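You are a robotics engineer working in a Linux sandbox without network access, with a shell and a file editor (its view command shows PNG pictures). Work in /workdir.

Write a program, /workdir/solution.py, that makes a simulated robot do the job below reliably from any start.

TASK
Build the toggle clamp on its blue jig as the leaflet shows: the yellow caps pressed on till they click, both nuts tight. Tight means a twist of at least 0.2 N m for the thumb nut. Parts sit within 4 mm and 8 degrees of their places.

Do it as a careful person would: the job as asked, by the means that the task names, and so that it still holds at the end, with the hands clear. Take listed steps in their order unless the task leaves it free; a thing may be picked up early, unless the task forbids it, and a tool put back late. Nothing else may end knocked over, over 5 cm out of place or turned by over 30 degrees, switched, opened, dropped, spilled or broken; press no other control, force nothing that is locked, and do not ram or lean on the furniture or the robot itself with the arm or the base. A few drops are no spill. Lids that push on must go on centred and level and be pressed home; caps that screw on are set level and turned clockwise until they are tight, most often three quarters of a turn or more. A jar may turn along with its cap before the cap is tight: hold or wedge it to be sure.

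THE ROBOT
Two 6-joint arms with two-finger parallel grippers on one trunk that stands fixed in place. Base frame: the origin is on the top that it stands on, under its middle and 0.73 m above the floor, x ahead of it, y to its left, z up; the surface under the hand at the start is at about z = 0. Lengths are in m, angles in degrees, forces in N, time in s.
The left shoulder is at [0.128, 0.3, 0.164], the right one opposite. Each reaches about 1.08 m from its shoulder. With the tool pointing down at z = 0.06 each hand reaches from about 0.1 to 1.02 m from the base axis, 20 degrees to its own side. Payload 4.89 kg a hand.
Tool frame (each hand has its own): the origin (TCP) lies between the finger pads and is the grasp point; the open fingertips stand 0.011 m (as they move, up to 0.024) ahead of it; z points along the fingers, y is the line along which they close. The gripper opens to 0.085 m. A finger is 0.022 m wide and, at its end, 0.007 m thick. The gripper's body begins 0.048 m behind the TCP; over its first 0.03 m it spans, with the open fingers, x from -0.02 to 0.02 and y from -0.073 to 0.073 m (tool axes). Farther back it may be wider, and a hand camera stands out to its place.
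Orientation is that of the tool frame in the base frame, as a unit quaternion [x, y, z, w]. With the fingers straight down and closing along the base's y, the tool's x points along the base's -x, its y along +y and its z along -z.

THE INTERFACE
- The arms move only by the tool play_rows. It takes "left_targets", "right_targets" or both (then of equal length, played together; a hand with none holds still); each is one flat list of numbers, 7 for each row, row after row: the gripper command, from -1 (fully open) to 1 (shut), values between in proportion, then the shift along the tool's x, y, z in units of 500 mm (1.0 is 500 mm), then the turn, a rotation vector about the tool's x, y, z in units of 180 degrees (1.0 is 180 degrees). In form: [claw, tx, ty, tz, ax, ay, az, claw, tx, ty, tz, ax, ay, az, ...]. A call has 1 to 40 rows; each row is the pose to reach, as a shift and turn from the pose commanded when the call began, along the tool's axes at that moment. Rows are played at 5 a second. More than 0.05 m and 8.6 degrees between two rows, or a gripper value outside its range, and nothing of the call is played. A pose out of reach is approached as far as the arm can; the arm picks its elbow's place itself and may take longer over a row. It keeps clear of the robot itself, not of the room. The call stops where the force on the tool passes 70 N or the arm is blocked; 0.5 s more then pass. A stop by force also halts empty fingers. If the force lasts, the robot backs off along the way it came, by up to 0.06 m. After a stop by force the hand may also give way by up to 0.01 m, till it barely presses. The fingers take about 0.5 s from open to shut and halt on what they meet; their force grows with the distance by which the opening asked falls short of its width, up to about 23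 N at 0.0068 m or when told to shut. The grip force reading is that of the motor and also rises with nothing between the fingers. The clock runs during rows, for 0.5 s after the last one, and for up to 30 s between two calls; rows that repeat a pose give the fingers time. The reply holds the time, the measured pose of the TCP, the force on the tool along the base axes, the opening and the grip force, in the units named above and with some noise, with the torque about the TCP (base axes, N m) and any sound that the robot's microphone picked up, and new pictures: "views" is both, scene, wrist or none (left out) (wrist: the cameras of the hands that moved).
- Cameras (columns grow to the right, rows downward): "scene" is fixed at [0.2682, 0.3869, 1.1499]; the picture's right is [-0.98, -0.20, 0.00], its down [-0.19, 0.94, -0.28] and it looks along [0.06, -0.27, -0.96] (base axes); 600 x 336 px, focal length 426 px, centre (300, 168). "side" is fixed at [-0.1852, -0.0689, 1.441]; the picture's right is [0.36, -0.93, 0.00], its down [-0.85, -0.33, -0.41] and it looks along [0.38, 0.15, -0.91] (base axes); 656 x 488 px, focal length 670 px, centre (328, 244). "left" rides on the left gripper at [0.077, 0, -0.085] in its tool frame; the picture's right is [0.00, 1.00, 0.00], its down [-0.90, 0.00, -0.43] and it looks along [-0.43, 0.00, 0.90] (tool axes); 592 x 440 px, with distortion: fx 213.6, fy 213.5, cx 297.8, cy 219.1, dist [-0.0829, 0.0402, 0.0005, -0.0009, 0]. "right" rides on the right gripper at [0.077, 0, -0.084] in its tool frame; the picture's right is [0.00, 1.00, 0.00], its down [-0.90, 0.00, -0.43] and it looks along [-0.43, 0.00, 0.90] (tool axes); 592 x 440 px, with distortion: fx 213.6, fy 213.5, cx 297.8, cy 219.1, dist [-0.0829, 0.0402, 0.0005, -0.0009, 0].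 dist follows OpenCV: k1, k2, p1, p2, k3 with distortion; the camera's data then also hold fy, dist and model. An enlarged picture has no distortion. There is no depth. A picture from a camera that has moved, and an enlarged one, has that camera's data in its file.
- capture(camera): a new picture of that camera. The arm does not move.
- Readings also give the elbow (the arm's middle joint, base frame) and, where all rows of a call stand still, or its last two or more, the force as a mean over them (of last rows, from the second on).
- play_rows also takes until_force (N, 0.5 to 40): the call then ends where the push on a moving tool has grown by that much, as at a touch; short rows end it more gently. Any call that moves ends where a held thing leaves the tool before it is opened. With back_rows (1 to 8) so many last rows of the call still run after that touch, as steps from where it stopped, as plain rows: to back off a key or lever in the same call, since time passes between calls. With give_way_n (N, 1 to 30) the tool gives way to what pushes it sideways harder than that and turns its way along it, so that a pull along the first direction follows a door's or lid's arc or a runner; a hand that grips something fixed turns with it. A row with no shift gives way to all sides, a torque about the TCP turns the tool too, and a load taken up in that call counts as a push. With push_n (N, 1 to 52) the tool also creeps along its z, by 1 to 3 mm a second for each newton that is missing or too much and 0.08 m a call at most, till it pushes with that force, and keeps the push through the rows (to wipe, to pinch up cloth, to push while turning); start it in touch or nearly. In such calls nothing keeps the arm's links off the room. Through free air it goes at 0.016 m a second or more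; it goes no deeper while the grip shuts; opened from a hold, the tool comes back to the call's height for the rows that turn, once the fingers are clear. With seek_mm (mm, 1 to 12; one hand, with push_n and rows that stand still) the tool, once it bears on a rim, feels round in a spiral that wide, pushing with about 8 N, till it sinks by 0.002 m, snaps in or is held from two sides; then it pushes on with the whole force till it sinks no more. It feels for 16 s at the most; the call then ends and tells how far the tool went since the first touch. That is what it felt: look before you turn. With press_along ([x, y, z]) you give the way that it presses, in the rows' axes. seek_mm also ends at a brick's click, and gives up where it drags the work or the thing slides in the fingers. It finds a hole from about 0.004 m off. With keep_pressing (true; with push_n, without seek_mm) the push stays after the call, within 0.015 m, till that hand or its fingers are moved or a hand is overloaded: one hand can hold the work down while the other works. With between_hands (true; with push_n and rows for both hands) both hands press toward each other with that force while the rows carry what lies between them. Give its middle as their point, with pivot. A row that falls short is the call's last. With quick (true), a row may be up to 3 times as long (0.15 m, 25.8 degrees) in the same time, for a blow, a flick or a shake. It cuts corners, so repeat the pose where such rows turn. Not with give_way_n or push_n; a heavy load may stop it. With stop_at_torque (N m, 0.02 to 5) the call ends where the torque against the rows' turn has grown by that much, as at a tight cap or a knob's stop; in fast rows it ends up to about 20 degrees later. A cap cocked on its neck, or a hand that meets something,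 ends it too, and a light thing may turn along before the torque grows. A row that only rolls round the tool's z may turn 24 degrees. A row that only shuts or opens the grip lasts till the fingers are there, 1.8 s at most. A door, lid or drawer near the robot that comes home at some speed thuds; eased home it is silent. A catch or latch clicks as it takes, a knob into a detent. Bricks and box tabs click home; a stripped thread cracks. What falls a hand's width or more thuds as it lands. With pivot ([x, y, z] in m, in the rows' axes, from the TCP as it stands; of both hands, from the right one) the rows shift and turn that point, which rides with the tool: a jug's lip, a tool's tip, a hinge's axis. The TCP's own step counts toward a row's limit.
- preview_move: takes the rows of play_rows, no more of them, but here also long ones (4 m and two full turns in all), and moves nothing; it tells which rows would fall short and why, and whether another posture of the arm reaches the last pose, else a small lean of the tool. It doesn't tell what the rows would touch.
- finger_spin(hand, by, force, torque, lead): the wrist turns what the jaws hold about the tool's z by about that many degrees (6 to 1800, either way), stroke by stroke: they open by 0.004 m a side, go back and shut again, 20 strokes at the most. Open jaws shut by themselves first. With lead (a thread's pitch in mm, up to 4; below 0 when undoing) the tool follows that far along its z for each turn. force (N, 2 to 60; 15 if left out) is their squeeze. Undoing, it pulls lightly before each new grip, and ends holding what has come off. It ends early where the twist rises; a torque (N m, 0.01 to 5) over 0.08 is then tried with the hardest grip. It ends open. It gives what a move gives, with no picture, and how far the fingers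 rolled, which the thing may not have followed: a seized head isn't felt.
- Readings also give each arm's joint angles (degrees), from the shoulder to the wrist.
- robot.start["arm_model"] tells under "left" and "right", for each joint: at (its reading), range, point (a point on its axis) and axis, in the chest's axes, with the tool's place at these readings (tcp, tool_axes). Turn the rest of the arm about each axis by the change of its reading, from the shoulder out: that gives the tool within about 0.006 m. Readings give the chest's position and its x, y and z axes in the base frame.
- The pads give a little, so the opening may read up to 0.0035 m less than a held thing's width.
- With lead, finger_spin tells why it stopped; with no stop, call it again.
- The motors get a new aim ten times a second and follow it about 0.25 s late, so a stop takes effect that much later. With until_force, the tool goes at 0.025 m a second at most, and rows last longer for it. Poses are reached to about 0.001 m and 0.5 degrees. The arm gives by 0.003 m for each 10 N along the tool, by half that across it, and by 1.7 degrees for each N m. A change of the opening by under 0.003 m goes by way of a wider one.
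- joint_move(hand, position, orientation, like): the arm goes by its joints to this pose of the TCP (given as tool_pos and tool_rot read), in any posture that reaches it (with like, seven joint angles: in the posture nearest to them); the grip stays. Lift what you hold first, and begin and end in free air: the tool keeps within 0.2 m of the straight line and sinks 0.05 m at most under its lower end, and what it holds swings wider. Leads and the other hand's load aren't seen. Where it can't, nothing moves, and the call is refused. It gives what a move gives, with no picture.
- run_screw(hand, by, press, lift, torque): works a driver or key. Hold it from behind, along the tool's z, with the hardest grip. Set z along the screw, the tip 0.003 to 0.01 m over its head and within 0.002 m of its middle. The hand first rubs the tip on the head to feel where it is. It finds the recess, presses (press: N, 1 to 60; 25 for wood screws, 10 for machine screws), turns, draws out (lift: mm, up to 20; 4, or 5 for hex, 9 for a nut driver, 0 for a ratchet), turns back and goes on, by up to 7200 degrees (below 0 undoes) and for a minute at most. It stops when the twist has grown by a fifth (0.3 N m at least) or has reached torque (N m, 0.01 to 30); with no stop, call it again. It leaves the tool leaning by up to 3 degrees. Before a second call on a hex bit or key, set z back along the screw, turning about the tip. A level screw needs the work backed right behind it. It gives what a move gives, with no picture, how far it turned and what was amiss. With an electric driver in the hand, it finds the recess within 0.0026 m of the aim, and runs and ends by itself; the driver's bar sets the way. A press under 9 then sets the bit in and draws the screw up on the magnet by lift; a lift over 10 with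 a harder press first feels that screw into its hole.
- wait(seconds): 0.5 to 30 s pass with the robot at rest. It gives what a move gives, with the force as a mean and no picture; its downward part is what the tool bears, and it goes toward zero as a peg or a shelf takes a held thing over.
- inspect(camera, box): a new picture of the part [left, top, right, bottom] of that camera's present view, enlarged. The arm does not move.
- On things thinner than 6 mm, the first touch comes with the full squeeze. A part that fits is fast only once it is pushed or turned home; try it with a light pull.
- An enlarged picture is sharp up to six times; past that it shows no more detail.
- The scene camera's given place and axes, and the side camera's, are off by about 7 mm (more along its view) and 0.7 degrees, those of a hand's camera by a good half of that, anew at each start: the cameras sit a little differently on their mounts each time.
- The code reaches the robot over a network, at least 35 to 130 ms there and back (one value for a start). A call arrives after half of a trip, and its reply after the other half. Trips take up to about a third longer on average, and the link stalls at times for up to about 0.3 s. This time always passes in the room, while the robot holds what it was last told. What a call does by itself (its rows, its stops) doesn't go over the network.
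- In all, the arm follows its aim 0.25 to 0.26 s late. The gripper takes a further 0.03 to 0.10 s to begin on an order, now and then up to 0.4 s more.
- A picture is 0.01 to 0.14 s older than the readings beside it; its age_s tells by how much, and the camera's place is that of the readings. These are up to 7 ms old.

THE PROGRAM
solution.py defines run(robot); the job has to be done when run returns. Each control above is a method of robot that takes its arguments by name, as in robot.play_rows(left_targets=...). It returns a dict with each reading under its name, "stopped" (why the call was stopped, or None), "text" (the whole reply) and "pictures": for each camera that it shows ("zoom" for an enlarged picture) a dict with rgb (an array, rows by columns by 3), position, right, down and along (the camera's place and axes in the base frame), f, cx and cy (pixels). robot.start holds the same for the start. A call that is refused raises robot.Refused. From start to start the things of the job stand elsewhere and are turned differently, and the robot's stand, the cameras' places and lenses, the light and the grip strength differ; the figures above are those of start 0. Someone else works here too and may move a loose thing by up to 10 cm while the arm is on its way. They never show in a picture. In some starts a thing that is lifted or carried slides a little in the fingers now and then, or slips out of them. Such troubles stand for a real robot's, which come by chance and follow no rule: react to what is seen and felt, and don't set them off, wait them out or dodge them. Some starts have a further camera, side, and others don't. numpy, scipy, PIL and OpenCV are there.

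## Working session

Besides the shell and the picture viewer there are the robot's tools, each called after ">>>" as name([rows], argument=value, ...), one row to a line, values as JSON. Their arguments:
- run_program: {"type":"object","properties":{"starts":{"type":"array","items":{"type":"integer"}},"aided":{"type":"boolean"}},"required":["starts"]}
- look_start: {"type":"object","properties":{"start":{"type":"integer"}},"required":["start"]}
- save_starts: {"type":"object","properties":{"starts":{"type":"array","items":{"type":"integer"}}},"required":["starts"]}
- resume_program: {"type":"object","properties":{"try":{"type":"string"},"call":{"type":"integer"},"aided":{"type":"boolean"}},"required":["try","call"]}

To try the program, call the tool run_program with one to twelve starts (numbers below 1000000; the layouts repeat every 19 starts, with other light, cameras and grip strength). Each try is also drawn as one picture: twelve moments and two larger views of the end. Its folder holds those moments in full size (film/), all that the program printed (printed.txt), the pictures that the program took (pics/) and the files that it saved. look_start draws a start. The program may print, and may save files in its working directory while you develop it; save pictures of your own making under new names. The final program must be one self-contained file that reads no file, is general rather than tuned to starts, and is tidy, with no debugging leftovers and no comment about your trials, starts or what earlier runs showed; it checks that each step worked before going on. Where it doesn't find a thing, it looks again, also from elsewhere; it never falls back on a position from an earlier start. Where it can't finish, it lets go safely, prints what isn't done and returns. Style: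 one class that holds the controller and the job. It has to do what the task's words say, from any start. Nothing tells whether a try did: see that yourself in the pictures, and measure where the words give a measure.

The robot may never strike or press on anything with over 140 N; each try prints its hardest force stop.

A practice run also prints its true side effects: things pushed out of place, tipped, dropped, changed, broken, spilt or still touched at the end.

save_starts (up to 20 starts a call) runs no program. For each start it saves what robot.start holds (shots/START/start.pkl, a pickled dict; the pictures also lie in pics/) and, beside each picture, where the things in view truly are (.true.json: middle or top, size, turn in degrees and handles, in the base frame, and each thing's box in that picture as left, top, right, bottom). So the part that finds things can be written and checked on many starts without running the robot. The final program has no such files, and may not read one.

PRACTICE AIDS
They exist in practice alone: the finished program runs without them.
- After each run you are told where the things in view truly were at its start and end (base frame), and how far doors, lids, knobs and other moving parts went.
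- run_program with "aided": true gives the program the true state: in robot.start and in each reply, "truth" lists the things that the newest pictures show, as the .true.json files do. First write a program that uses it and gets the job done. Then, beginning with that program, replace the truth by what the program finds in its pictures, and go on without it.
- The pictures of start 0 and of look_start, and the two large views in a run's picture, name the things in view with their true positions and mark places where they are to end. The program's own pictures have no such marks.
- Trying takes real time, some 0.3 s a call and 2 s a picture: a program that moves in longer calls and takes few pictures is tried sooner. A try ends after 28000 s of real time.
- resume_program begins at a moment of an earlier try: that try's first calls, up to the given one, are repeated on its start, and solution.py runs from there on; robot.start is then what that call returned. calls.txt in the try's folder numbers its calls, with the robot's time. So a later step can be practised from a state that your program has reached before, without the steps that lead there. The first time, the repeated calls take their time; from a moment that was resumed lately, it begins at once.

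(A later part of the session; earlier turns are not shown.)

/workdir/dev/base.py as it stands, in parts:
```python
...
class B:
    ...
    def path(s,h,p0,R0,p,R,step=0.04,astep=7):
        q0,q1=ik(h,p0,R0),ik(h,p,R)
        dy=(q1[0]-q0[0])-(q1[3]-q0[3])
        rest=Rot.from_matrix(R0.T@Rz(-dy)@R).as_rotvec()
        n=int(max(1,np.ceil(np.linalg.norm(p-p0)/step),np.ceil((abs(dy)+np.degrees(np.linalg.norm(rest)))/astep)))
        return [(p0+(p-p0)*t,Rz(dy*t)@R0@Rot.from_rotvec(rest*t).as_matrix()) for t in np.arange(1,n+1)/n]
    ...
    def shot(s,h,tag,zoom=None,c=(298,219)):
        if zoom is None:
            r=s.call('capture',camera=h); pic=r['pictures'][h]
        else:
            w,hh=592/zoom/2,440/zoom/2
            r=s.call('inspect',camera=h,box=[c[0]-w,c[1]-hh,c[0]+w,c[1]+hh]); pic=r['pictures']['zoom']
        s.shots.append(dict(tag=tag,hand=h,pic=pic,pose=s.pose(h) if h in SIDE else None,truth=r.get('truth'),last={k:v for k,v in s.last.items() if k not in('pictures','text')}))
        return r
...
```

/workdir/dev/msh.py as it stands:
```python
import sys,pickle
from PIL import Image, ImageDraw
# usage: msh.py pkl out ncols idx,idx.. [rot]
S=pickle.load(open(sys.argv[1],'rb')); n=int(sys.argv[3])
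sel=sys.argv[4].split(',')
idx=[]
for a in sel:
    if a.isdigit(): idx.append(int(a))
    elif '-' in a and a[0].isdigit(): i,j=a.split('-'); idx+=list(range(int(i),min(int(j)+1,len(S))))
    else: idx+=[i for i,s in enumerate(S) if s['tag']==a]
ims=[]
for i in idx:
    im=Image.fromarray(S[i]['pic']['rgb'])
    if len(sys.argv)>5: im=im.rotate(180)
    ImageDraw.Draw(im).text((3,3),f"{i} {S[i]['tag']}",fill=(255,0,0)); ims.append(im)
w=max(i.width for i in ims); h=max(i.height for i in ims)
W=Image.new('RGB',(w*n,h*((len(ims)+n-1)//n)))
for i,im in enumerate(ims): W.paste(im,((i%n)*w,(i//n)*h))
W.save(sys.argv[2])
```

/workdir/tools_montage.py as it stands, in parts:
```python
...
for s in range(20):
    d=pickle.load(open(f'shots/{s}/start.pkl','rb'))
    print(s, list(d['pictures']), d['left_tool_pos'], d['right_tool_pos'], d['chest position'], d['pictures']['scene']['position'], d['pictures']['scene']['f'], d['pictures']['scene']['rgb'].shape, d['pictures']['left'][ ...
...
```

View /workdir/tmp/a.png

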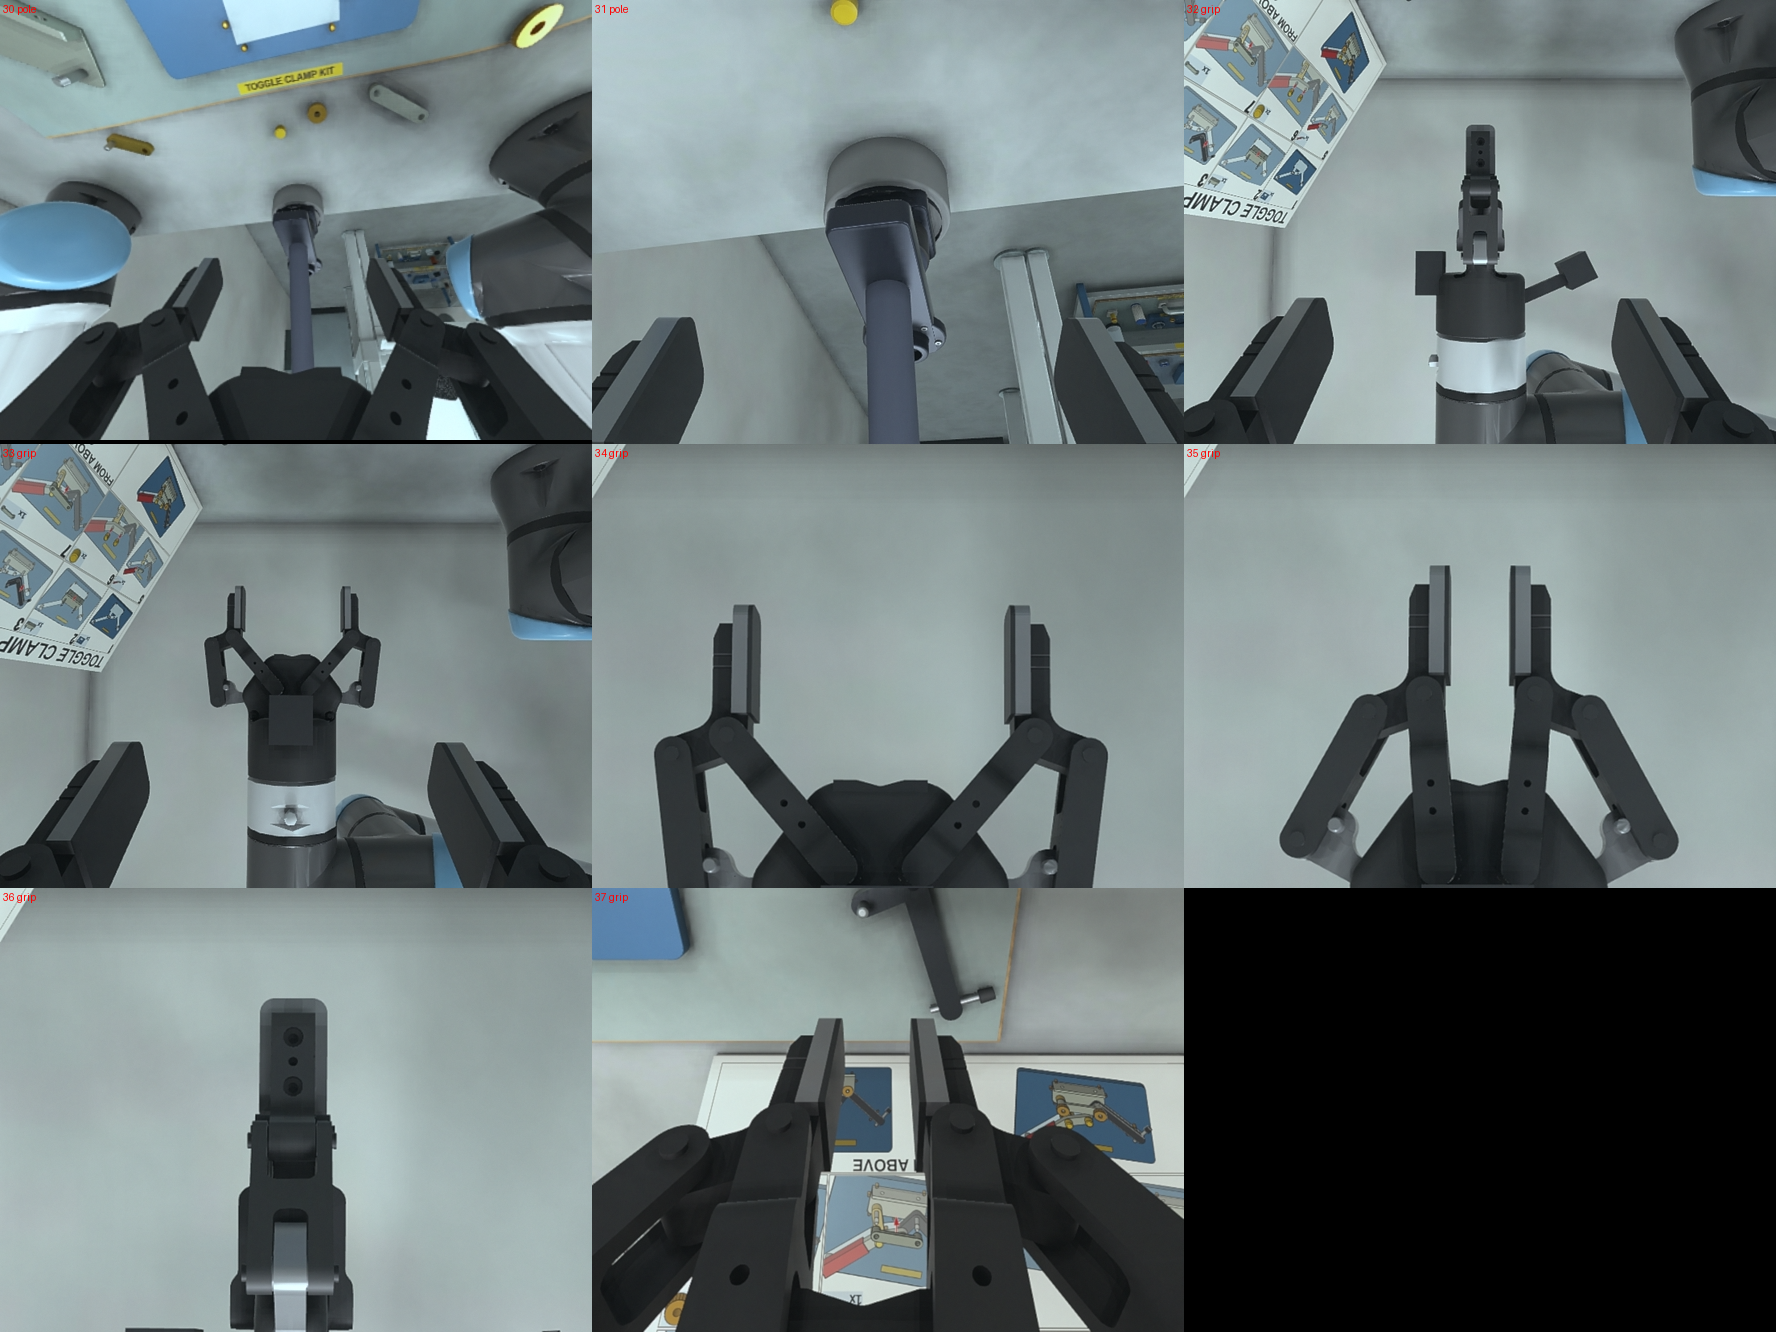

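```bash
cd /workdir; cat > dev/util.py <<'E'
import numpy as np, pickle, cv2
def ray(pic,u,v):
    d=np.array([(u-pic['cx'])/pic['f'],(v-pic['cy'])/pic['f']])
    if 'dist' in pic:
        K=np.array([[pic['f'],0,pic['cx']],[0,pic['fy'],pic['cy']],[0,0,1]])
        d=cv2.undistortPoints(np.array([[[u,v]]],float),K,np.array(pic['dist'])).ravel()
    return pic['right']*d[0]+pic['down']*d[1]+pic['along']
def onz(pic,u,v,z):
    r=ray(pic,u,v); return pic['position']+r*(z-pic['position'][2])/r[2]
def proj(pic,P):
    Q=(P-pic['position'])@np.array([pic['right'],pic['down'],pic['along']]).T
    x=Q[...,:2]/Q[...,2:]
    if 'dist' in pic:
        k1,k2,p1,p2,k3=pic['dist']; r2=(x**2).sum(-1,keepdims=True); x=x*(1+k1*r2+k2*r2**2)
    x[Q[...,2]<=0]=-1e3
    return x*pic['f']+[pic['cx'],pic['cy']]
def ortho(pic,x0,x1,y0,y1,z,res):
    xs=np.arange(x1,x0,-res); ys=np.arange(y1,y0,-res)
    X,Y=np.meshgrid(xs,ys,indexing='ij'); uv=proj(pic,np.stack([X,Y,X*0+z],-1)).astype(np.float32)
    return cv2.remap(pic['rgb'],uv[...,0],uv[...,1],cv2.INTER_CUBIC)
E
python3 - <<'E'
import sys; sys.path.insert(0,'dev')
from util import *
S=pickle.load(open('runs/005_start4/shots.pkl','rb'))
print('wall',onz(S[32]['pic'],250,79,0),onz(S[32]['pic'],450,79,0))
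p=S[31]['pic']
print('pole base front',onz(p,298,137,0), onz(p,237,170,0),onz(p,355,170,0),'table edge',onz(p,50,245,0),onz(p,560,190,0))
ims=[]
for s in [0,2,3,7,10,12,17,18]:
    d=pickle.load(open(f'shots/{s}/start.pkl','rb'))
    c='side' if s in(0,3,7) else 'scene'
    im=ortho(d['pictures'][c],-0.2,0.95,-0.9,0.85,0,0.004)
    for y in (0.5,0.6,0.7): cv2.line(im,(int((0.85-y)/0.004),0),(int((0.85-y)/0.004),20),(255,0,0))
    for x in (0.7,0.8): cv2.line(im,(200,int((0.95-x)/0.004)),(220,int((0.95-x)/0.004)),(255,0,0))
    cv2.putText(im,str(s),(300,20),0,0.6,(255,0,0)); ims.append(im)
cv2.imwrite('tmp/a.png',np.vstack([np.hstack(ims[:4]),np.hstack(ims[4:])])[...,::-1])
E
python3 dev/msh.py runs/005_start4/shots.pkl tmp/b.png 3 foot,27
```

```text
wall [0.48263658 0.5946744  0.        ] [1.33225850e-01 5.95645442e-01 5.55111512e-17]
pole base front [ 0.04469605 -0.00880131  0.        ] [0.01891396 0.04662656 0.        ] [ 0.00141596 -0.04862947  0.        ] table edge [-0.04672581  0.25220779  0.        ] [-0.05424377 -0.21924706  0.        ]
```

View /workdir/tmp/a.png

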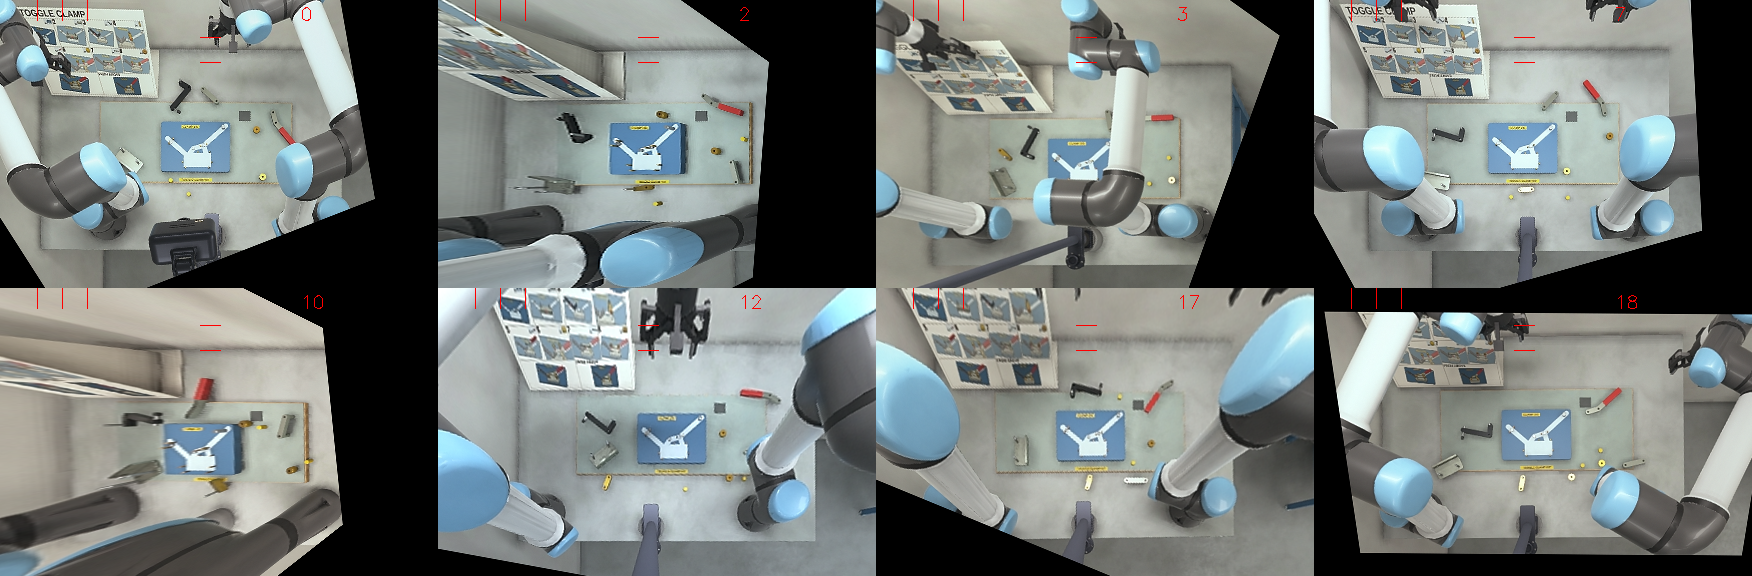

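View /workdir/tmp/b.png

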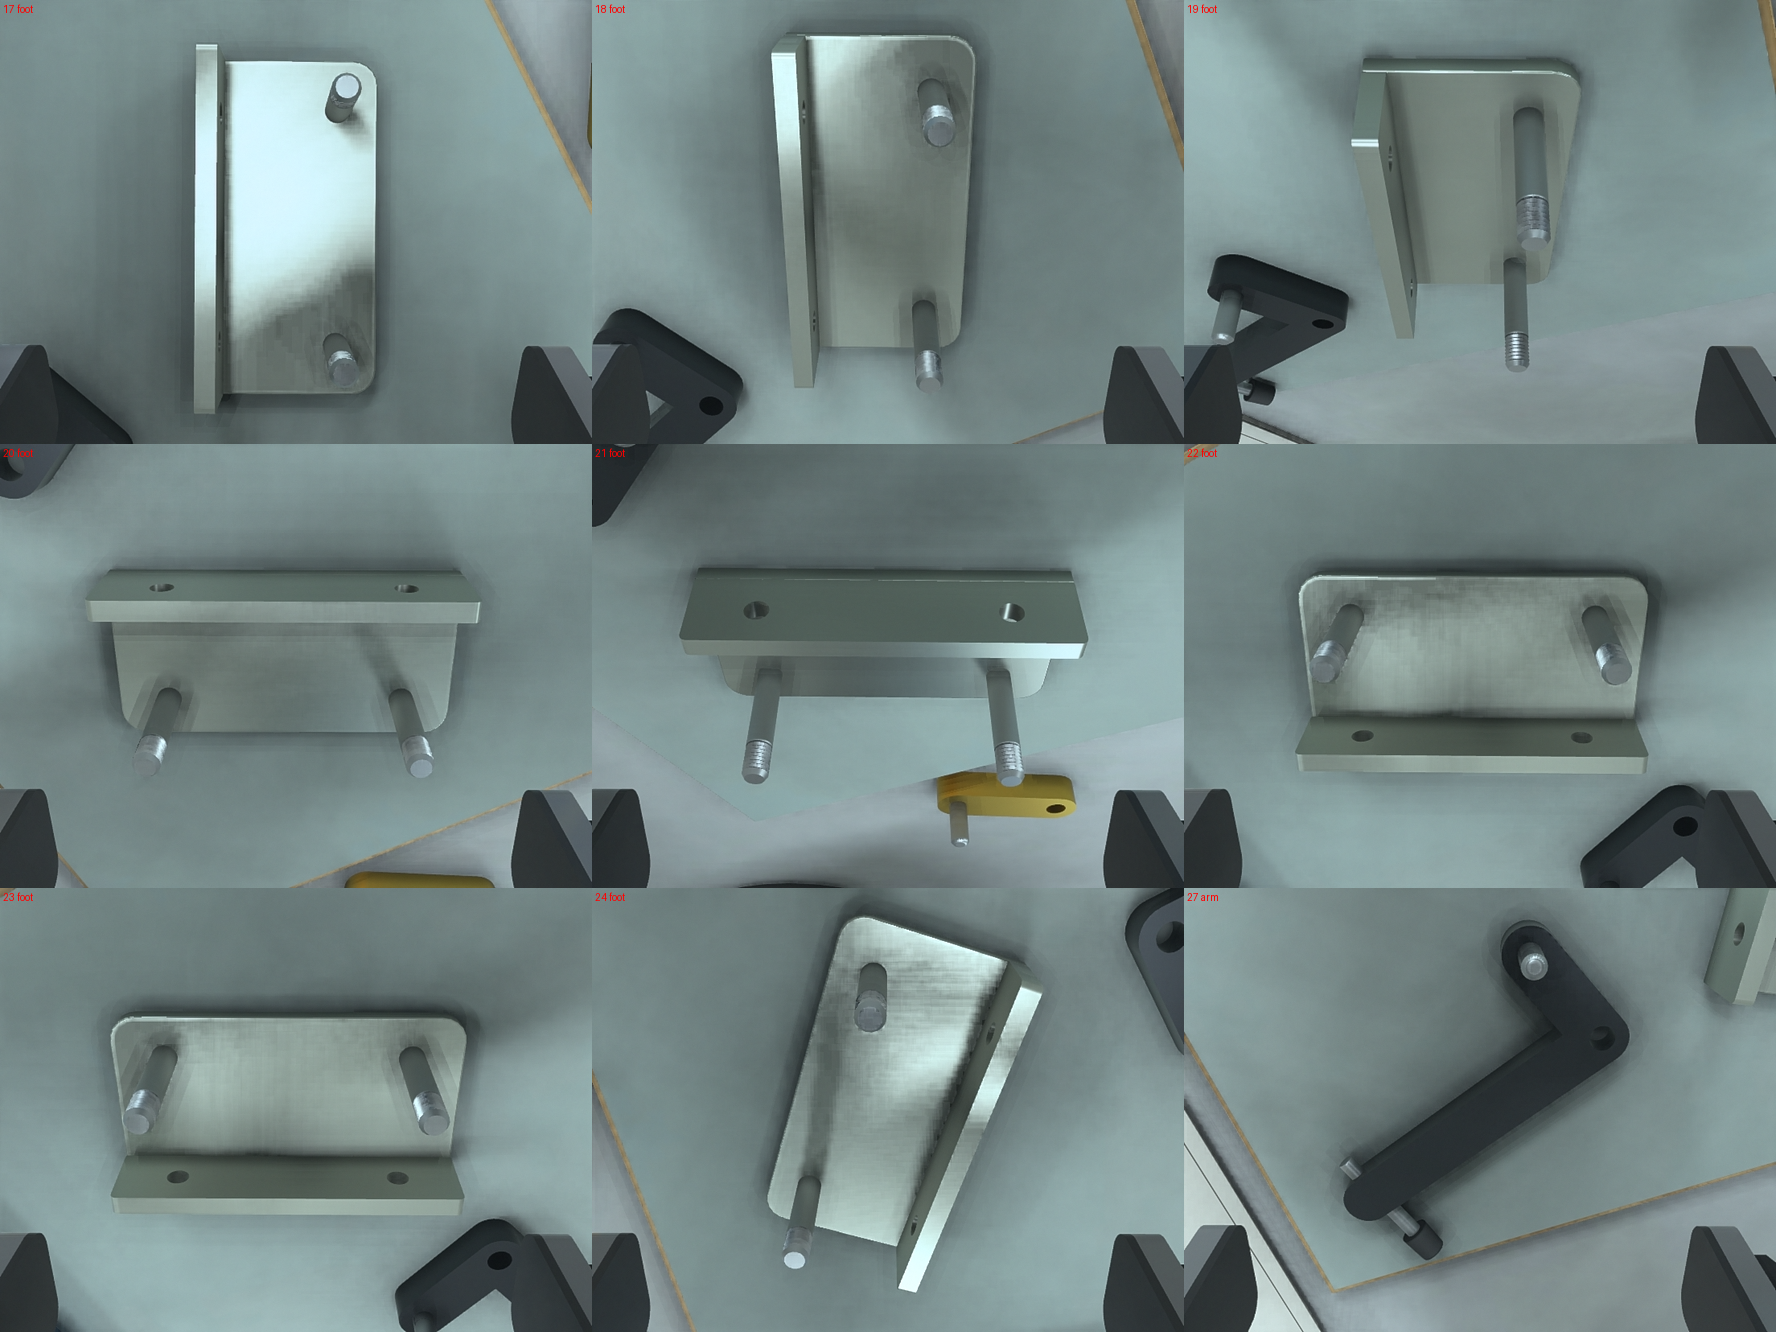

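```bash
cd /workdir
python3 - <<'E'
import sys; sys.path.insert(0,'dev')
from util import *
S=pickle.load(open('runs/005_start4/shots.pkl','rb'))
res=0.00025
im=ortho(S[0]['pic'],0.24,0.46,-0.18,0.12,0.022,res).copy()
for x in np.arange(0.25,0.46,0.02):
    v=int((0.46-x)/res); cv2.line(im,(0,v),(15,v),(255,0,0)); cv2.putText(im,'%d'%round(x*1000),(16,v+4),0,0.4,(255,0,0))
for y in np.arange(-0.17,0.12,0.02):
    u=int((0.12-y)/res); cv2.line(im,(u,0),(u,15),(255,0,0)); cv2.putText(im,'%d'%round(y*1000),(u-10,28),0,0.4,(255,0,0))
cv2.imwrite('tmp/a.png',im[...,::-1])
E
python3 dev/msh.py runs/005_start4/shots.pkl tmp/b.png 3 8,10,12,14,26,28 r
```

```text
(no output)
```

View /workdir/tmp/a.png

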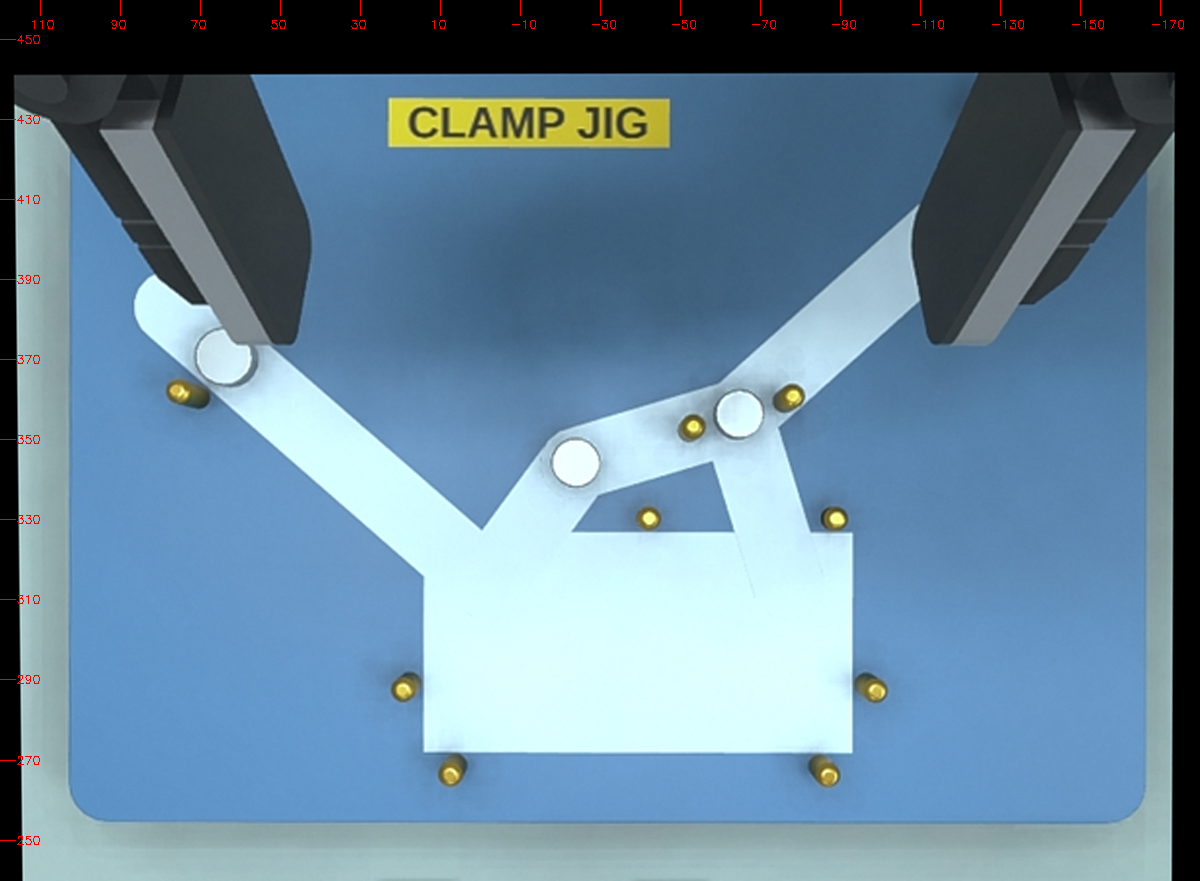

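View /workdir/tmp/b.png

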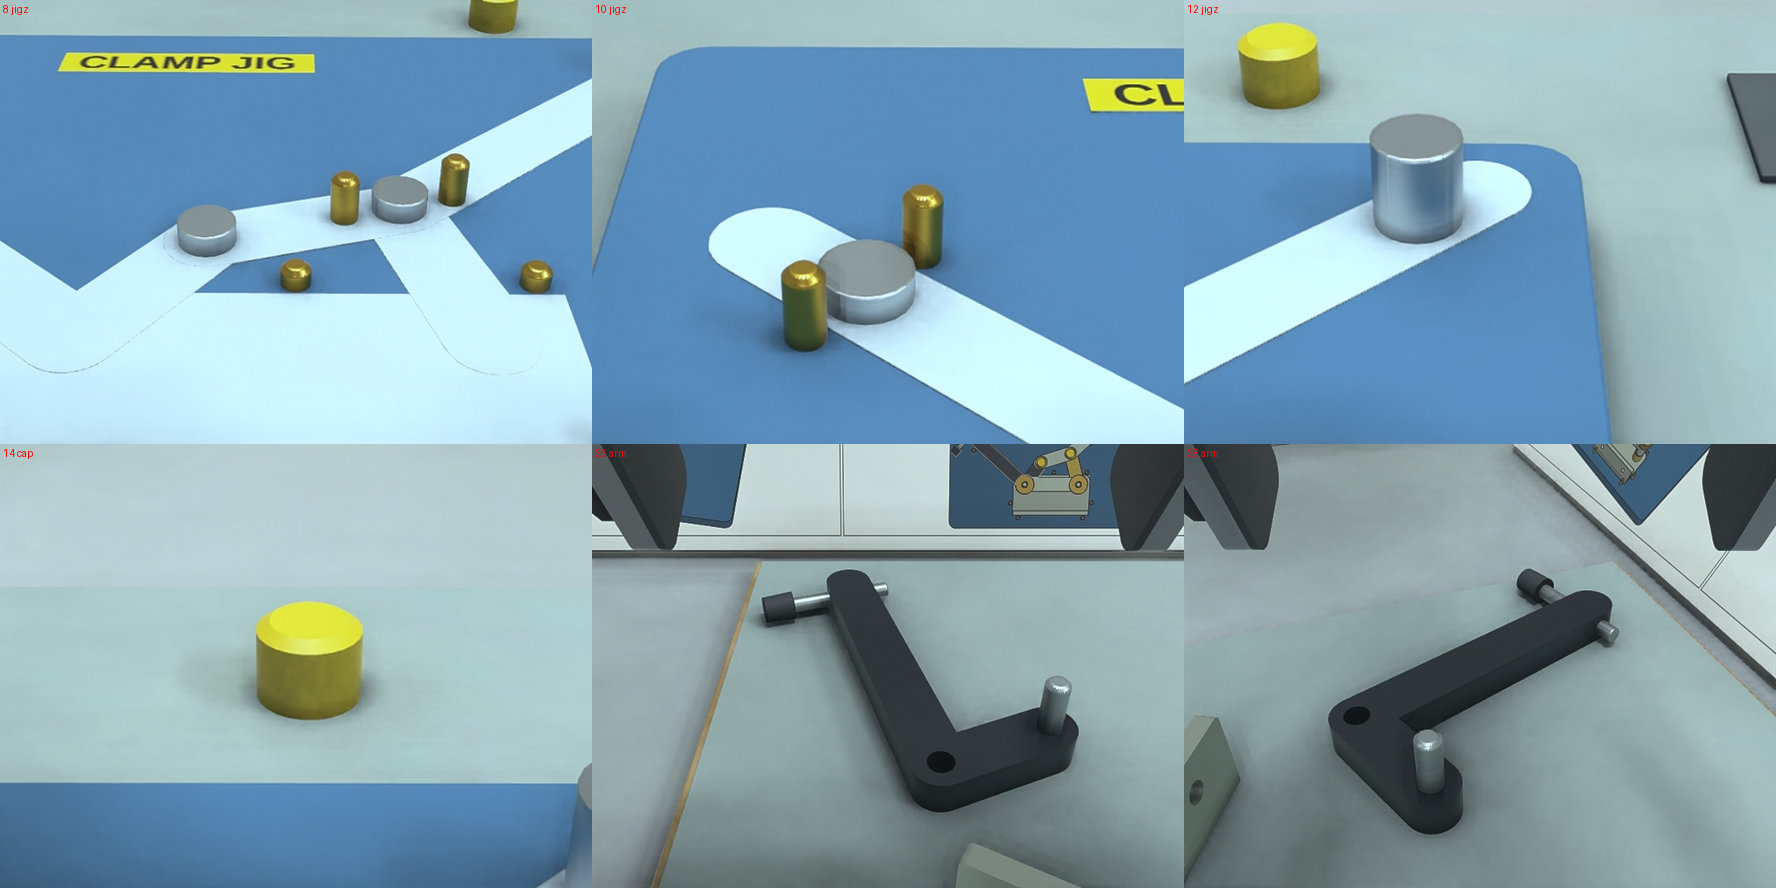

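```bash
cd /workdir; cat > dev/p1_geom.py <<'E'
"""Builds the toggle clamp on its jig. Lengths are in mm, angles in degrees, poses are 4x4 matrices."""
from types import SimpleNamespace as Record

import cv2
import numpy as np
from scipy.spatial.transform import Rotation

X, Y, Z = np.eye(3)


# ---------------------------------------------------------------- poses

def shift(x=0.0, y=0.0, z=0.0):
    pose = np.eye(4)
    pose[:3, 3] = x, y, z
    return pose


def turn(vector, about=(0, 0, 0)):
    """The turn by a rotation vector round a point."""
    pose = np.eye(4)
    pose[:3, :3] = Rotation.from_rotvec(np.array(vector, float), degrees=True).as_matrix()
    pose[:3, 3] = about - pose[:3, :3] @ about
    return pose


def inverse(pose):
    back = np.eye(4)
    back[:3, :3] = pose[:3, :3].T
    back[:3, 3] = -pose[:3, :3].T @ pose[:3, 3]
    return back


def apply(pose, points):
    return np.asarray(points) @ pose[:3, :3].T + pose[:3, 3]


def rotation_vector(pose):
    return Rotation.from_matrix(pose[:3, :3]).as_rotvec(degrees=True)


def unit(vectors):
    return vectors / np.maximum(np.linalg.norm(vectors, axis=-1, keepdims=True), 1e-9)


def length(vector):
    return float(np.linalg.norm(vector))


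def angle_between(a, b):
    return float(np.degrees(np.arctan2(length(np.cross(a, b)), np.dot(a, b))))


def heading(vector):
    return float(np.degrees(np.arctan2(vector[1], vector[0])))


def wrap(angle):
    return (angle + 180) % 360 - 180


def placed_at(pose, point):
    """The pose's orientation at another point."""
    moved = pose.copy()
    moved[:3, 3] = point
    return moved


# ---------------------------------------------------------------- shapes

def circle(centre, radius):
    angles = np.linspace(0, 2 * np.pi, 40, endpoint=False)
    return np.asarray(centre, float) + radius * np.c_[np.cos(angles), np.sin(angles)]


def rounded(corners, radii):
    """A polygon with filleted corners."""
    corners = np.asarray(corners, float)
    points = []
    for before, corner, after, radius in zip(np.roll(corners, 1, 0), corners, np.roll(corners, -1, 0),
                                             np.broadcast_to(radii, len(corners))):
        if radius == 0:
            points.append(corner)
            continue
        a, b = unit(before - corner), unit(after - corner)
        half = np.arccos(a @ b) / 2
        centre = corner + unit(a + b) * radius / np.sin(half)
        first, last = (heading(corner + side * radius / np.tan(half) - centre) for side in (a, b))
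        angles = np.radians(first + wrap(last - first) * np.linspace(0, 1, 10))
        points.extend(centre + radius * np.c_[np.cos(angles), np.sin(angles)])
    return np.array(points)


def rectangle(x0, x1, y0, y1, radii=0):
    return rounded([(x0, y0), (x1, y0), (x1, y1), (x0, y1)], radii)


def bar(joints, width, round_ends=True):
    """The outline of a flat bar along a line of joints, rounded outside each bend."""
    joints, half = np.array(joints, float), width / 2
    ways = unit(np.diff(joints, axis=0))
    if round_ends:
        joints[[0, -1]] += half * np.array([-ways[0], ways[-1]])
    into, out = np.vstack([ways[:1], ways]), np.vstack([ways, ways[-1:]])
    mitres = half * (into + out)[:, ::-1] * [1, -1] / (1 + (into * out).sum(1))[:, None]
    bends = np.sign(into[:, 0] * out[:, 1] - into[:, 1] * out[:, 0])
    right, left = half * (bends > 0), half * (bends < 0)
    right[[0, -1]] = left[[0, -1]] = 0.999 * half * round_ends
    return rounded(np.vstack([joints + mitres, (joints - mitres)[::-1]]), np.r_[right, left[::-1]])


def resample(outline, spacing):
    """Evenly spaced points on a closed outline, and its direction at each."""
    closed = np.vstack([outline, outline[:1]])
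    along = np.r_[0, np.cumsum(np.linalg.norm(np.diff(closed, axis=0), axis=1))]
    count = max(14, int(along[-1] / spacing))
    at = (np.arange(count) + 0.5) * along[-1] / count

    def points(distances):
        return np.stack([np.interp(distances % along[-1], along, column) for column in closed.T], 1)
    return points(at), unit(points(at + 0.4) - points(at - 0.4))


def prism(outline, z0, z1, holes=(), rims=(0.4, 1.0), sides=0.7, frame=np.eye(4), spacing=2.0):
    """An extruded outline. rims and sides tell how well its lower and upper rim and its side edges show."""
    low, high = np.r_[outline.min(0), z0], np.r_[outline.max(0), z1]
    mask = np.zeros(np.ceil((high - low)[1::-1] * 4).astype(int) + 1, np.uint8)
    rings = [outline] + [circle(centre, radius) for centre, radius in holes]
    for ring, value in zip(rings, [1] + [0] * len(holes)):
        cv2.fillPoly(mask, [np.round((ring - low[:2]) * 64).astype(np.int32)], value, shift=4)
    mask = cv2.erode(mask, np.ones((3, 3), np.uint8), borderValue=0)
    edges = [np.zeros((0, 7))]
    for ring in rings:
        points, ways = resample(ring, spacing if ring is outline else spacing / 2)
        for z, weight in zip((z0, z1), rims):
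            if weight:
                level = np.ones((len(points), 1))
                edges.append(np.c_[apply(frame, np.c_[points, z * level]),
                                   np.c_[ways, 0 * level] @ frame[:3, :3].T, weight * level])
    return Record(outline=outline, low=low, high=high, mask=mask > 0, frame=frame, back=inverse(frame),
                  edges=np.vstack(edges), sides=sides)


def pin(centre, radius, z0, z1, chamfer, sides=0.7):
    """A round pin with a chamfered tip."""
    return [prism(circle(centre, radius), z0, z1 - chamfer, rims=(0, 0.5), sides=sides),
            prism(circle(centre, radius - chamfer), z1 - chamfer, z1, rims=(0, 0.5), sides=0)]


def hidden(solids, pose, points, eye):
    """Which of the points a body at this pose hides from the eye."""
    result = np.zeros(len(points), bool)
    back = inverse(pose)
    for solid in solids:
        if solid.high[2] - solid.low[2] < 1:
            continue
        start = apply(solid.back @ back, points)
        way = apply(solid.back @ back, eye) - start
        way[np.abs(way) < 1e-6] = 1e-6
        a, b = (solid.low + 0.2 - start) / way, (solid.high - 0.2 - start) / way
        enter, leave = np.maximum(np.minimum(a, b).max(1), 0), np.minimum(np.maximum(a, b).min(1), 1)
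        meet = np.flatnonzero((enter < leave) & ~result)
        steps = enter[meet, None] + (leave - enter)[meet, None] * np.linspace(0, 1, 14)
        cells = ((start[meet, None, :2] + steps[..., None] * way[meet, None, :2] - solid.low[:2]) * 4 + 0.5).astype(int)
        result[meet] = solid.mask[cells[..., 1], cells[..., 0]].any(1)
    return result


def all_edges(solids, eye):
    """Rows of point, direction and weight: the rims, and the side edges that stand out from this eye."""
    edges = []
    for solid in solids:
        edges.append(solid.edges)
        if solid.sides:
            ways = np.roll(solid.outline, -1, 0) - solid.outline
            sight = apply(solid.back, eye)[:2] - solid.outline
            facing = ways[:, 0] * sight[:, 1] > ways[:, 1] * sight[:, 0]
            height = solid.high[2] - solid.low[2]
            count = max(1, int(height / 3))
            levels = solid.low[2] + (np.arange(count) + 0.5) * height / count
            points = [(*corner, z) for corner in solid.outline[facing != np.roll(facing, 1)] for z in levels]
            if points:
                edges.append(np.c_[apply(solid.frame, points),
                                   np.tile([*solid.frame[:3, 2], solid.sides], (len(points), 1))])
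    return np.vstack(edges)
E
cat > dev/measure.py <<'E'
import sys,pickle; sys.path.insert(0,'/workdir/dev')
from p1_geom import *
def mkview(sh):
    p=sh['pic']; C=np.eye(4); C[:3,:3]=np.c_[p['right'],p['down'],p['along']]
    u,_,v=np.linalg.svd(C[:3,:3]); C[:3,:3]=u@v; C[:3,3]=p['position']*1000
    return Record(C=C,f=p['f'],c=np.array([p['cx'],p['cy']]),im=p['rgb'].astype(np.float32),hand=sh['hand'],rgb=p['rgb'],blur={})
def D(v): return shift(*v[:3])@turn(v[3:6])
def project(v,C,P):
    Q=apply(inverse(C),P); return Q[:,:2]/Q[:,2:]*v.f+v.c, Q[:,2]
def search(v,uv,n,R):
    step=max(1,int(R/7)); K=int(np.ceil(R/step))+1
    if step not in v.blur: v.blur[step]=cv2.GaussianBlur(v.im,(0,0),0.6*step)
    k=np.arange(-K-1,K+2)*step; t=n[:,::-1]*[1,-1]
    prof=0
    for o in(-1,0,1):
        q=(uv[:,None]+n[:,None]*k[None,:,None]+t[:,None]*o*step).astype(np.float32)
        prof=prof+cv2.remap(v.blur[step],q[...,0],q[...,1],cv2.INTER_LINEAR,borderMode=cv2.BORDER_REPLICATE)/3
    g=np.linalg.norm(prof[:,2:]-prof[:,:-2],axis=2)/2
    a,b,c=g[:,:-2],g[:,1:-1],g[:,2:]
    off=(k[2:-2]+step*0.5*(a-c)/np.minimum(a-2*b+c,-1e-6))
    s=np.where((b>=a)&(b>c),b/(b+10)*np.exp(-0.5*(np.clip(off,-99,99)/(R*0.8))**2),0)
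    i=s.argmax(1); r=np.arange(len(uv))
    return np.where(s[r,i]>0,off[r,i],0), np.where(s[r,i]>0,b[r,i]/(b[r,i]+10),0)
def geofit(build,g,free,groups,sched=(3,2,2,1.2,0.8,0.5,0.4,0.3,0.3),calfree=False,posefree=(0,1,2,3,4,5),fscale=False):
    """groups: list of Record(pose, views, cal(6,))"""
    for R in sched:
        solids=build(g); pert=[]
        for k in free:
            for e in(0.01,-0.01,0.002):
                s2=build({**g,k:g[k]+e})
                if all(len(a.edges)==len(b.edges) for a,b in zip(solids,s2)): break
            pert.append((s2,e))
        nP=len(free)+13*len(groups); Js=[];rs=[];ws=[]
        for gi,G in enumerate(groups):
          for v in G.views:
            C=v.C@D(G.cal); eye=apply(inverse(G.pose),C[:3,3]); E=all_edges(solids,eye)
            P=apply(G.pose,E[:,:3]); uv,z=project(v,C,P); t=unit(project(v,C,apply(G.pose,E[:,:3]+0.1*E[:,3:6]))[0]-uv); n=t[:,::-1]*[1,-1]
            ok=(uv>4).all(1)&(uv<np.array(v.im.shape[1::-1])-5).all(1)&~hidden(solids,G.pose,P,C[:3,3])
            if hasattr(v,'bad'): ok&=~v.bad(uv)
            if ok.sum()<5: continue
            sc=v.f/np.median(z[ok]); Rp=max(1.5,R*sc)
            off,st=search(v,uv[ok],n[ok],Rp)
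            J=np.zeros((ok.sum(),nP))
            def col(uv2,e): return ((uv2-uv)*n).sum(1)[ok]/e
            for j,(s2,e) in enumerate(pert):
                E2=all_edges(s2,eye)
                if len(E2)==len(E):
                    J[:,j]=col(project(v,C,apply(G.pose,E2[:,:3]))[0],e)*(np.abs(E2-E)[ok,:3].max(1)<0.1)
            o=len(free)+13*gi
            for j in range(6):
                d=np.zeros(6); d[j]=0.01
                if j in posefree: J[:,o+j]=col(project(v,C,apply(G.pose@D(d),E[:,:3]))[0],0.01)
                if calfree: J[:,o+6+j]=col(project(v,v.C@D(G.cal+d),P)[0],0.01)
            if fscale: J[:,o+12]=((uv-v.c)*n).sum(1)[ok]*0.01
            Js.append(J/sc); rs.append(off/sc); ws.append(st*E[ok,6]); v.draw=(uv[ok],n[ok],off,sc)
        J=np.vstack(Js); r=np.concatenate(rs); w=np.concatenate(ws); x=np.zeros(nP)
        for it in range(6):
            e=r-J@x; ww=w/(1+(e/max(0.12,R*0.35))**2)**2
            H=(J*ww[:,None]).T@J+np.eye(nP)*0.02; x=np.linalg.solve(H,J.T@(ww*r))
        for j,k in enumerate(free): g[k]+=x[j]
        for gi,G in enumerate(groups):
            o=len(free)+13*gi; G.pose=G.pose@D(x[o:o+6]); G.cal=G.cal+x[o+6:o+12]
            if fscale:
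                for v in G.views: v.f*=1+0.01*x[o+12]
                print('fs',x[o+12])
    print('median |e| mm',np.median(np.abs(e)).round(3),'inliers',(np.abs(e)<0.2).mean().round(2))
    print({k:round(float(g[k]),2) for k in free})
    for G in groups:
        print(' pose',G.pose[:3,3].round(2),Rotation.from_matrix(G.pose[:3,:3]).as_euler('xyz',degrees=True).round(2),'cal',G.cal.round(2),[float(np.median(np.abs(v.draw[2]/v.draw[3])).round(2)) for v in G.views if hasattr(v,'draw')])
def draw(views,out,ncol=3):
    ims=[]
    for v in views:
        im=np.zeros((444,592,3),np.uint8); im[:v.rgb.shape[0],:v.rgb.shape[1]]=v.rgb[:444,:592]
        if hasattr(v,'draw'):
            for p,o in zip(v.draw[0],v.draw[2]): cv2.circle(im,tuple(np.round(p*16).astype(int)),14,(0,255,0) if abs(o)/v.draw[3]<0.2 and o!=0 else (255,0,0),-1,cv2.LINE_AA,4)
        ims.append(im)
    while len(ims)%ncol: ims.append(ims[0]*0)
    cv2.imwrite(out,np.vstack([np.hstack(ims[i:i+ncol]) for i in range(0,len(ims),ncol)])[...,::-1])
E
cat > dev/m_jig.py <<'E'
from measure import *
S4=pickle.load(open('/workdir/runs/005_start4/shots.pkl','rb')); S1=pickle.load(open('/workdir/runs/004_start1/shots.pkl','rb'))
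g=dict(x0=-105,x1=165,y0=-60,y1=135,rad=8,fx0=-16,fx1=91,fy0=-42.5,fy1=12.3,cx=21.7,cy=30,dx=62.6,dy=42,ex=-80,ey=68.7,fx=149,fy=118,w=17,wl=17,wh=17,lx0=-25,lx1=45,ly0=108.5,ly1=120.6,t=12)
pegs=[(-20.3,-26.5,7),(95.3,-26.5,7),(-8,-46.8,7),(83,-46.8,7),(40,15.7,5),(86,15.7,5),(-74.5,46.8,14),(-57.5,66.4,14),(51,38.4,14),(75,45.5,14)]
rests=[(21.7,30,5.5,6),(62.6,42,5.5,6),(-65,56.3,5.5,7),(140,110,18,7)]
for i,p in enumerate(pegs): g.update({f'p{i}x':p[0],f'p{i}y':p[1],f'p{i}h':p[2]})
for i,p in enumerate(rests): g.update({f'r{i}x':p[0],f'r{i}y':p[1],f'r{i}h':p[2],f'r{i}r':p[3]})
g['pr']=3; g['pc']=1.3
def build(g):
    G=Record(**g)
    prints=[prism(o,0,0,rims=(0,1),sides=0,spacing=4) for o in [rectangle(G.fx0,G.fx1,G.fy0,G.fy1),bar([(G.ex,G.ey),(0,0),(G.cx,G.cy)],G.w),bar([(75,0),(G.dx,G.dy)],G.wl),bar([(G.cx,G.cy),(G.dx,G.dy),(G.fx,G.fy)],G.wh),rectangle(G.lx0,G.lx1,G.ly0,G.ly1)]]
    for p in prints:
        for q in prints:
            if p is not q:
                p.edges[[cv2.pointPolygonTest(q.outline.astype(np.float32),tuple(e[:2]),True)>-1.0 for e in p.edges],6]=0
    s=[prism(rectangle(G.x0,G.x1,G.y0,G.y1,G.rad),-G.t,0,rims=(0,0.5),sides=0,spacing=6)]+prints
    for i in range(10): s+=pin((g[f'p{i}x'],g[f'p{i}y']),G.pr,0,g[f'p{i}h'],G.pc)[:1]+[prism(circle((g[f'p{i}x'],g[f'p{i}y']),G.pr),0,0,rims=(0,0.5),sides=0)]
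    for i in range(4): s.append(prism(circle((g[f'r{i}x'],g[f'r{i}y']),g[f'r{i}r']),0,g[f'r{i}h']))
    return s
if __name__=='__main__':
    G4=Record(pose=shift(312.5,0,22)@turn(-90*Z),views=[mkview(s) for s in S4[:14]],cal=np.zeros(6))
    G1=Record(pose=shift(312.5,100,22)@turn(-90*Z),views=[mkview(s) for s in S1[27:30]],cal=np.zeros(6))
    geofit(build,g,[],[G4],sched=(6,6,5,4,3,2,1.5,1),calfree=True)
    geofit(build,g,['fx','fy','r3x','r3y'],[G4],sched=(4,3,2,1.5,1),calfree=True)
    free=[k for k in g if k not in('t','fx0')]
    geofit(build,g,free,[G4],sched=(2,1.5,1,0.7,0.5,0.4),calfree=True)
    G1.pose=shift(0,100,0)@G4.pose
    geofit(build,g,[],[G1],sched=(6,6,5,4,3,2,1.5,1,0.5,0.4),calfree=True,posefree=(0,1,5))
    pickle.dump((g,G4.cal,G1.cal,G4.pose),open('/workdir/tmp/jig.pkl','wb'))
    draw([G4.views[i] for i in(1,3,8,10,12,13)],'/workdir/tmp/a.png')
    geofit(build,g,[],[G4],sched=(0.5,0.4),calfree=True,fscale=True)
E
cd dev; time python3 m_jig.py
```

```text
median |e| mm 0.371 inliers 0.36
{}
 pose [ 3.1318e+02 -1.3000e-01  2.5610e+01] [  0.    -0.11 -89.77] cal [ 1.78 -1.61 -3.32 -0.07  0.03 -0.24] [0.37, 0.35, 0.39, 0.45, 0.32, 0.42, 0.36, 0.34, 0.39, 0.21, 0.43, 0.44, 0.27, 0.22]
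median |e| mm 0.36 inliers 0.36
{'fx': 147.79, 'fy': 119.14, 'r3x': 138.87, 'r3y': 110.34}
 pose [ 3.133e+02 -2.000e-02  2.562e+01] [-3.000e-02 -1.200e-01 -8.996e+01] cal [ 1.99 -1.33 -3.33 -0.   -0.02 -0.04] [0.37, 0.33, 0.4, 0.45, 0.33, 0.42, 0.37, 0.33, 0.36, 0.21, 0.38, 0.37, 0.32, 0.37]
median |e| mm 0.115 inliers 0.64
{'x0': -104.51, 'x1': 164.25, 'y0': -59.5, 'y1': 134.25, 'rad': 9.84, 'fx1': 90.95, 'fy0': -41.99, 'fy1': 13.03, 'cx': 21.89, 'cy': 30.01, 'dx': 62.02, 'dy': 42.01, 'ex': -79.22, 'ey': 68.98, 'fx': 147.5, 'fy': 118.88, 'w': 18.11, 'wl': 18.06, 'wh': 18.07, 'lx0': -25.04, 'lx1': 44.89, 'ly0': 108.92, 'ly1': 121.03, 'p0x': -19.44, 'p0y': -24.95, 'p0h': 8.13, 'p1x': 94.43, 'p1y': -24.97, 'p1h': 8.23, 'p2x': -8.02, 'p2y': -45.29, 'p2h': 8.23, 'p3x': 82.9, 'p3y': -45.33, 'p3h': 8.29, 'p4x': 39.95, 'p4y': 16.24, 'p4h': 3.94, 'p5x': 85.9, 'p5y': 16.31, 'p5h': 4.0, 'p6x': -73.93, 'p6y': 46.79, 'p6h': 14.63, 'p7x': -56.77, 'p7y': 65.52, 'p7h': 14.59, 'p8x': 50.12, 'p8y': 38.32, 'p8h': 10.46, 'p9x': 73.78, 'p9y': 45.62, 'p9h': 13.96, 'r0x': 22.04, 'r0y': 30.04, 'r0h': 3.82, 'r0r': 5.46, 'r1x': 61.98, 'r1y': 42.04, 'r1h': 4.65, 'r1r': 5.56, 'r2x': -64.05, 'r2y': 55.8, 'r2h': 4.72, 'r2r': 6.81, 'r3x': 138.54, 'r3y': 110.51, 'r3h': 16.39, 'r3r': 6.59, 'pr': 2.9, 'pc': 0.82}
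 pose [ 3.1277e+02 -1.5000e-01  2.5860e+01] [ 0.00e+00 -3.00e-02 -8.99e+01] cal [ 1.95 -1.4  -3.37 -0.04 -0.01 -0.21] [0.07, 0.1, 0.14, 0.16, 0.11, 0.14, 0.08, 0.17, 0.12, 0.06, 0.11, 0.12, 0.1, 0.05]
median |e| mm 0.118 inliers 0.61
{}
 pose [314.56 101.45  25.86] [ 0.000e+00 -3.000e-02 -9.247e+01] cal [ 3.17 -2.12 -0.96 -0.17 -1.01  2.24] [0.12, 0.12, 0.11]
fs -0.11931758521697612
fs -0.03081586076204238
median |e| mm 0.114 inliers 0.64
{}
 pose [ 3.1277e+02 -1.5000e-01  2.5870e+01] [-0.00e+00 -3.00e-02 -8.99e+01] cal [ 1.95 -1.36 -3.06 -0.03 -0.01 -0.21] [0.07, 0.09, 0.15, 0.16, 0.11, 0.14, 0.08, 0.17, 0.12, 0.06, 0.11, 0.12, 0.07, 0.05]
real	0m32.450s
user	0m32.976s
sys	0m0.884s
```

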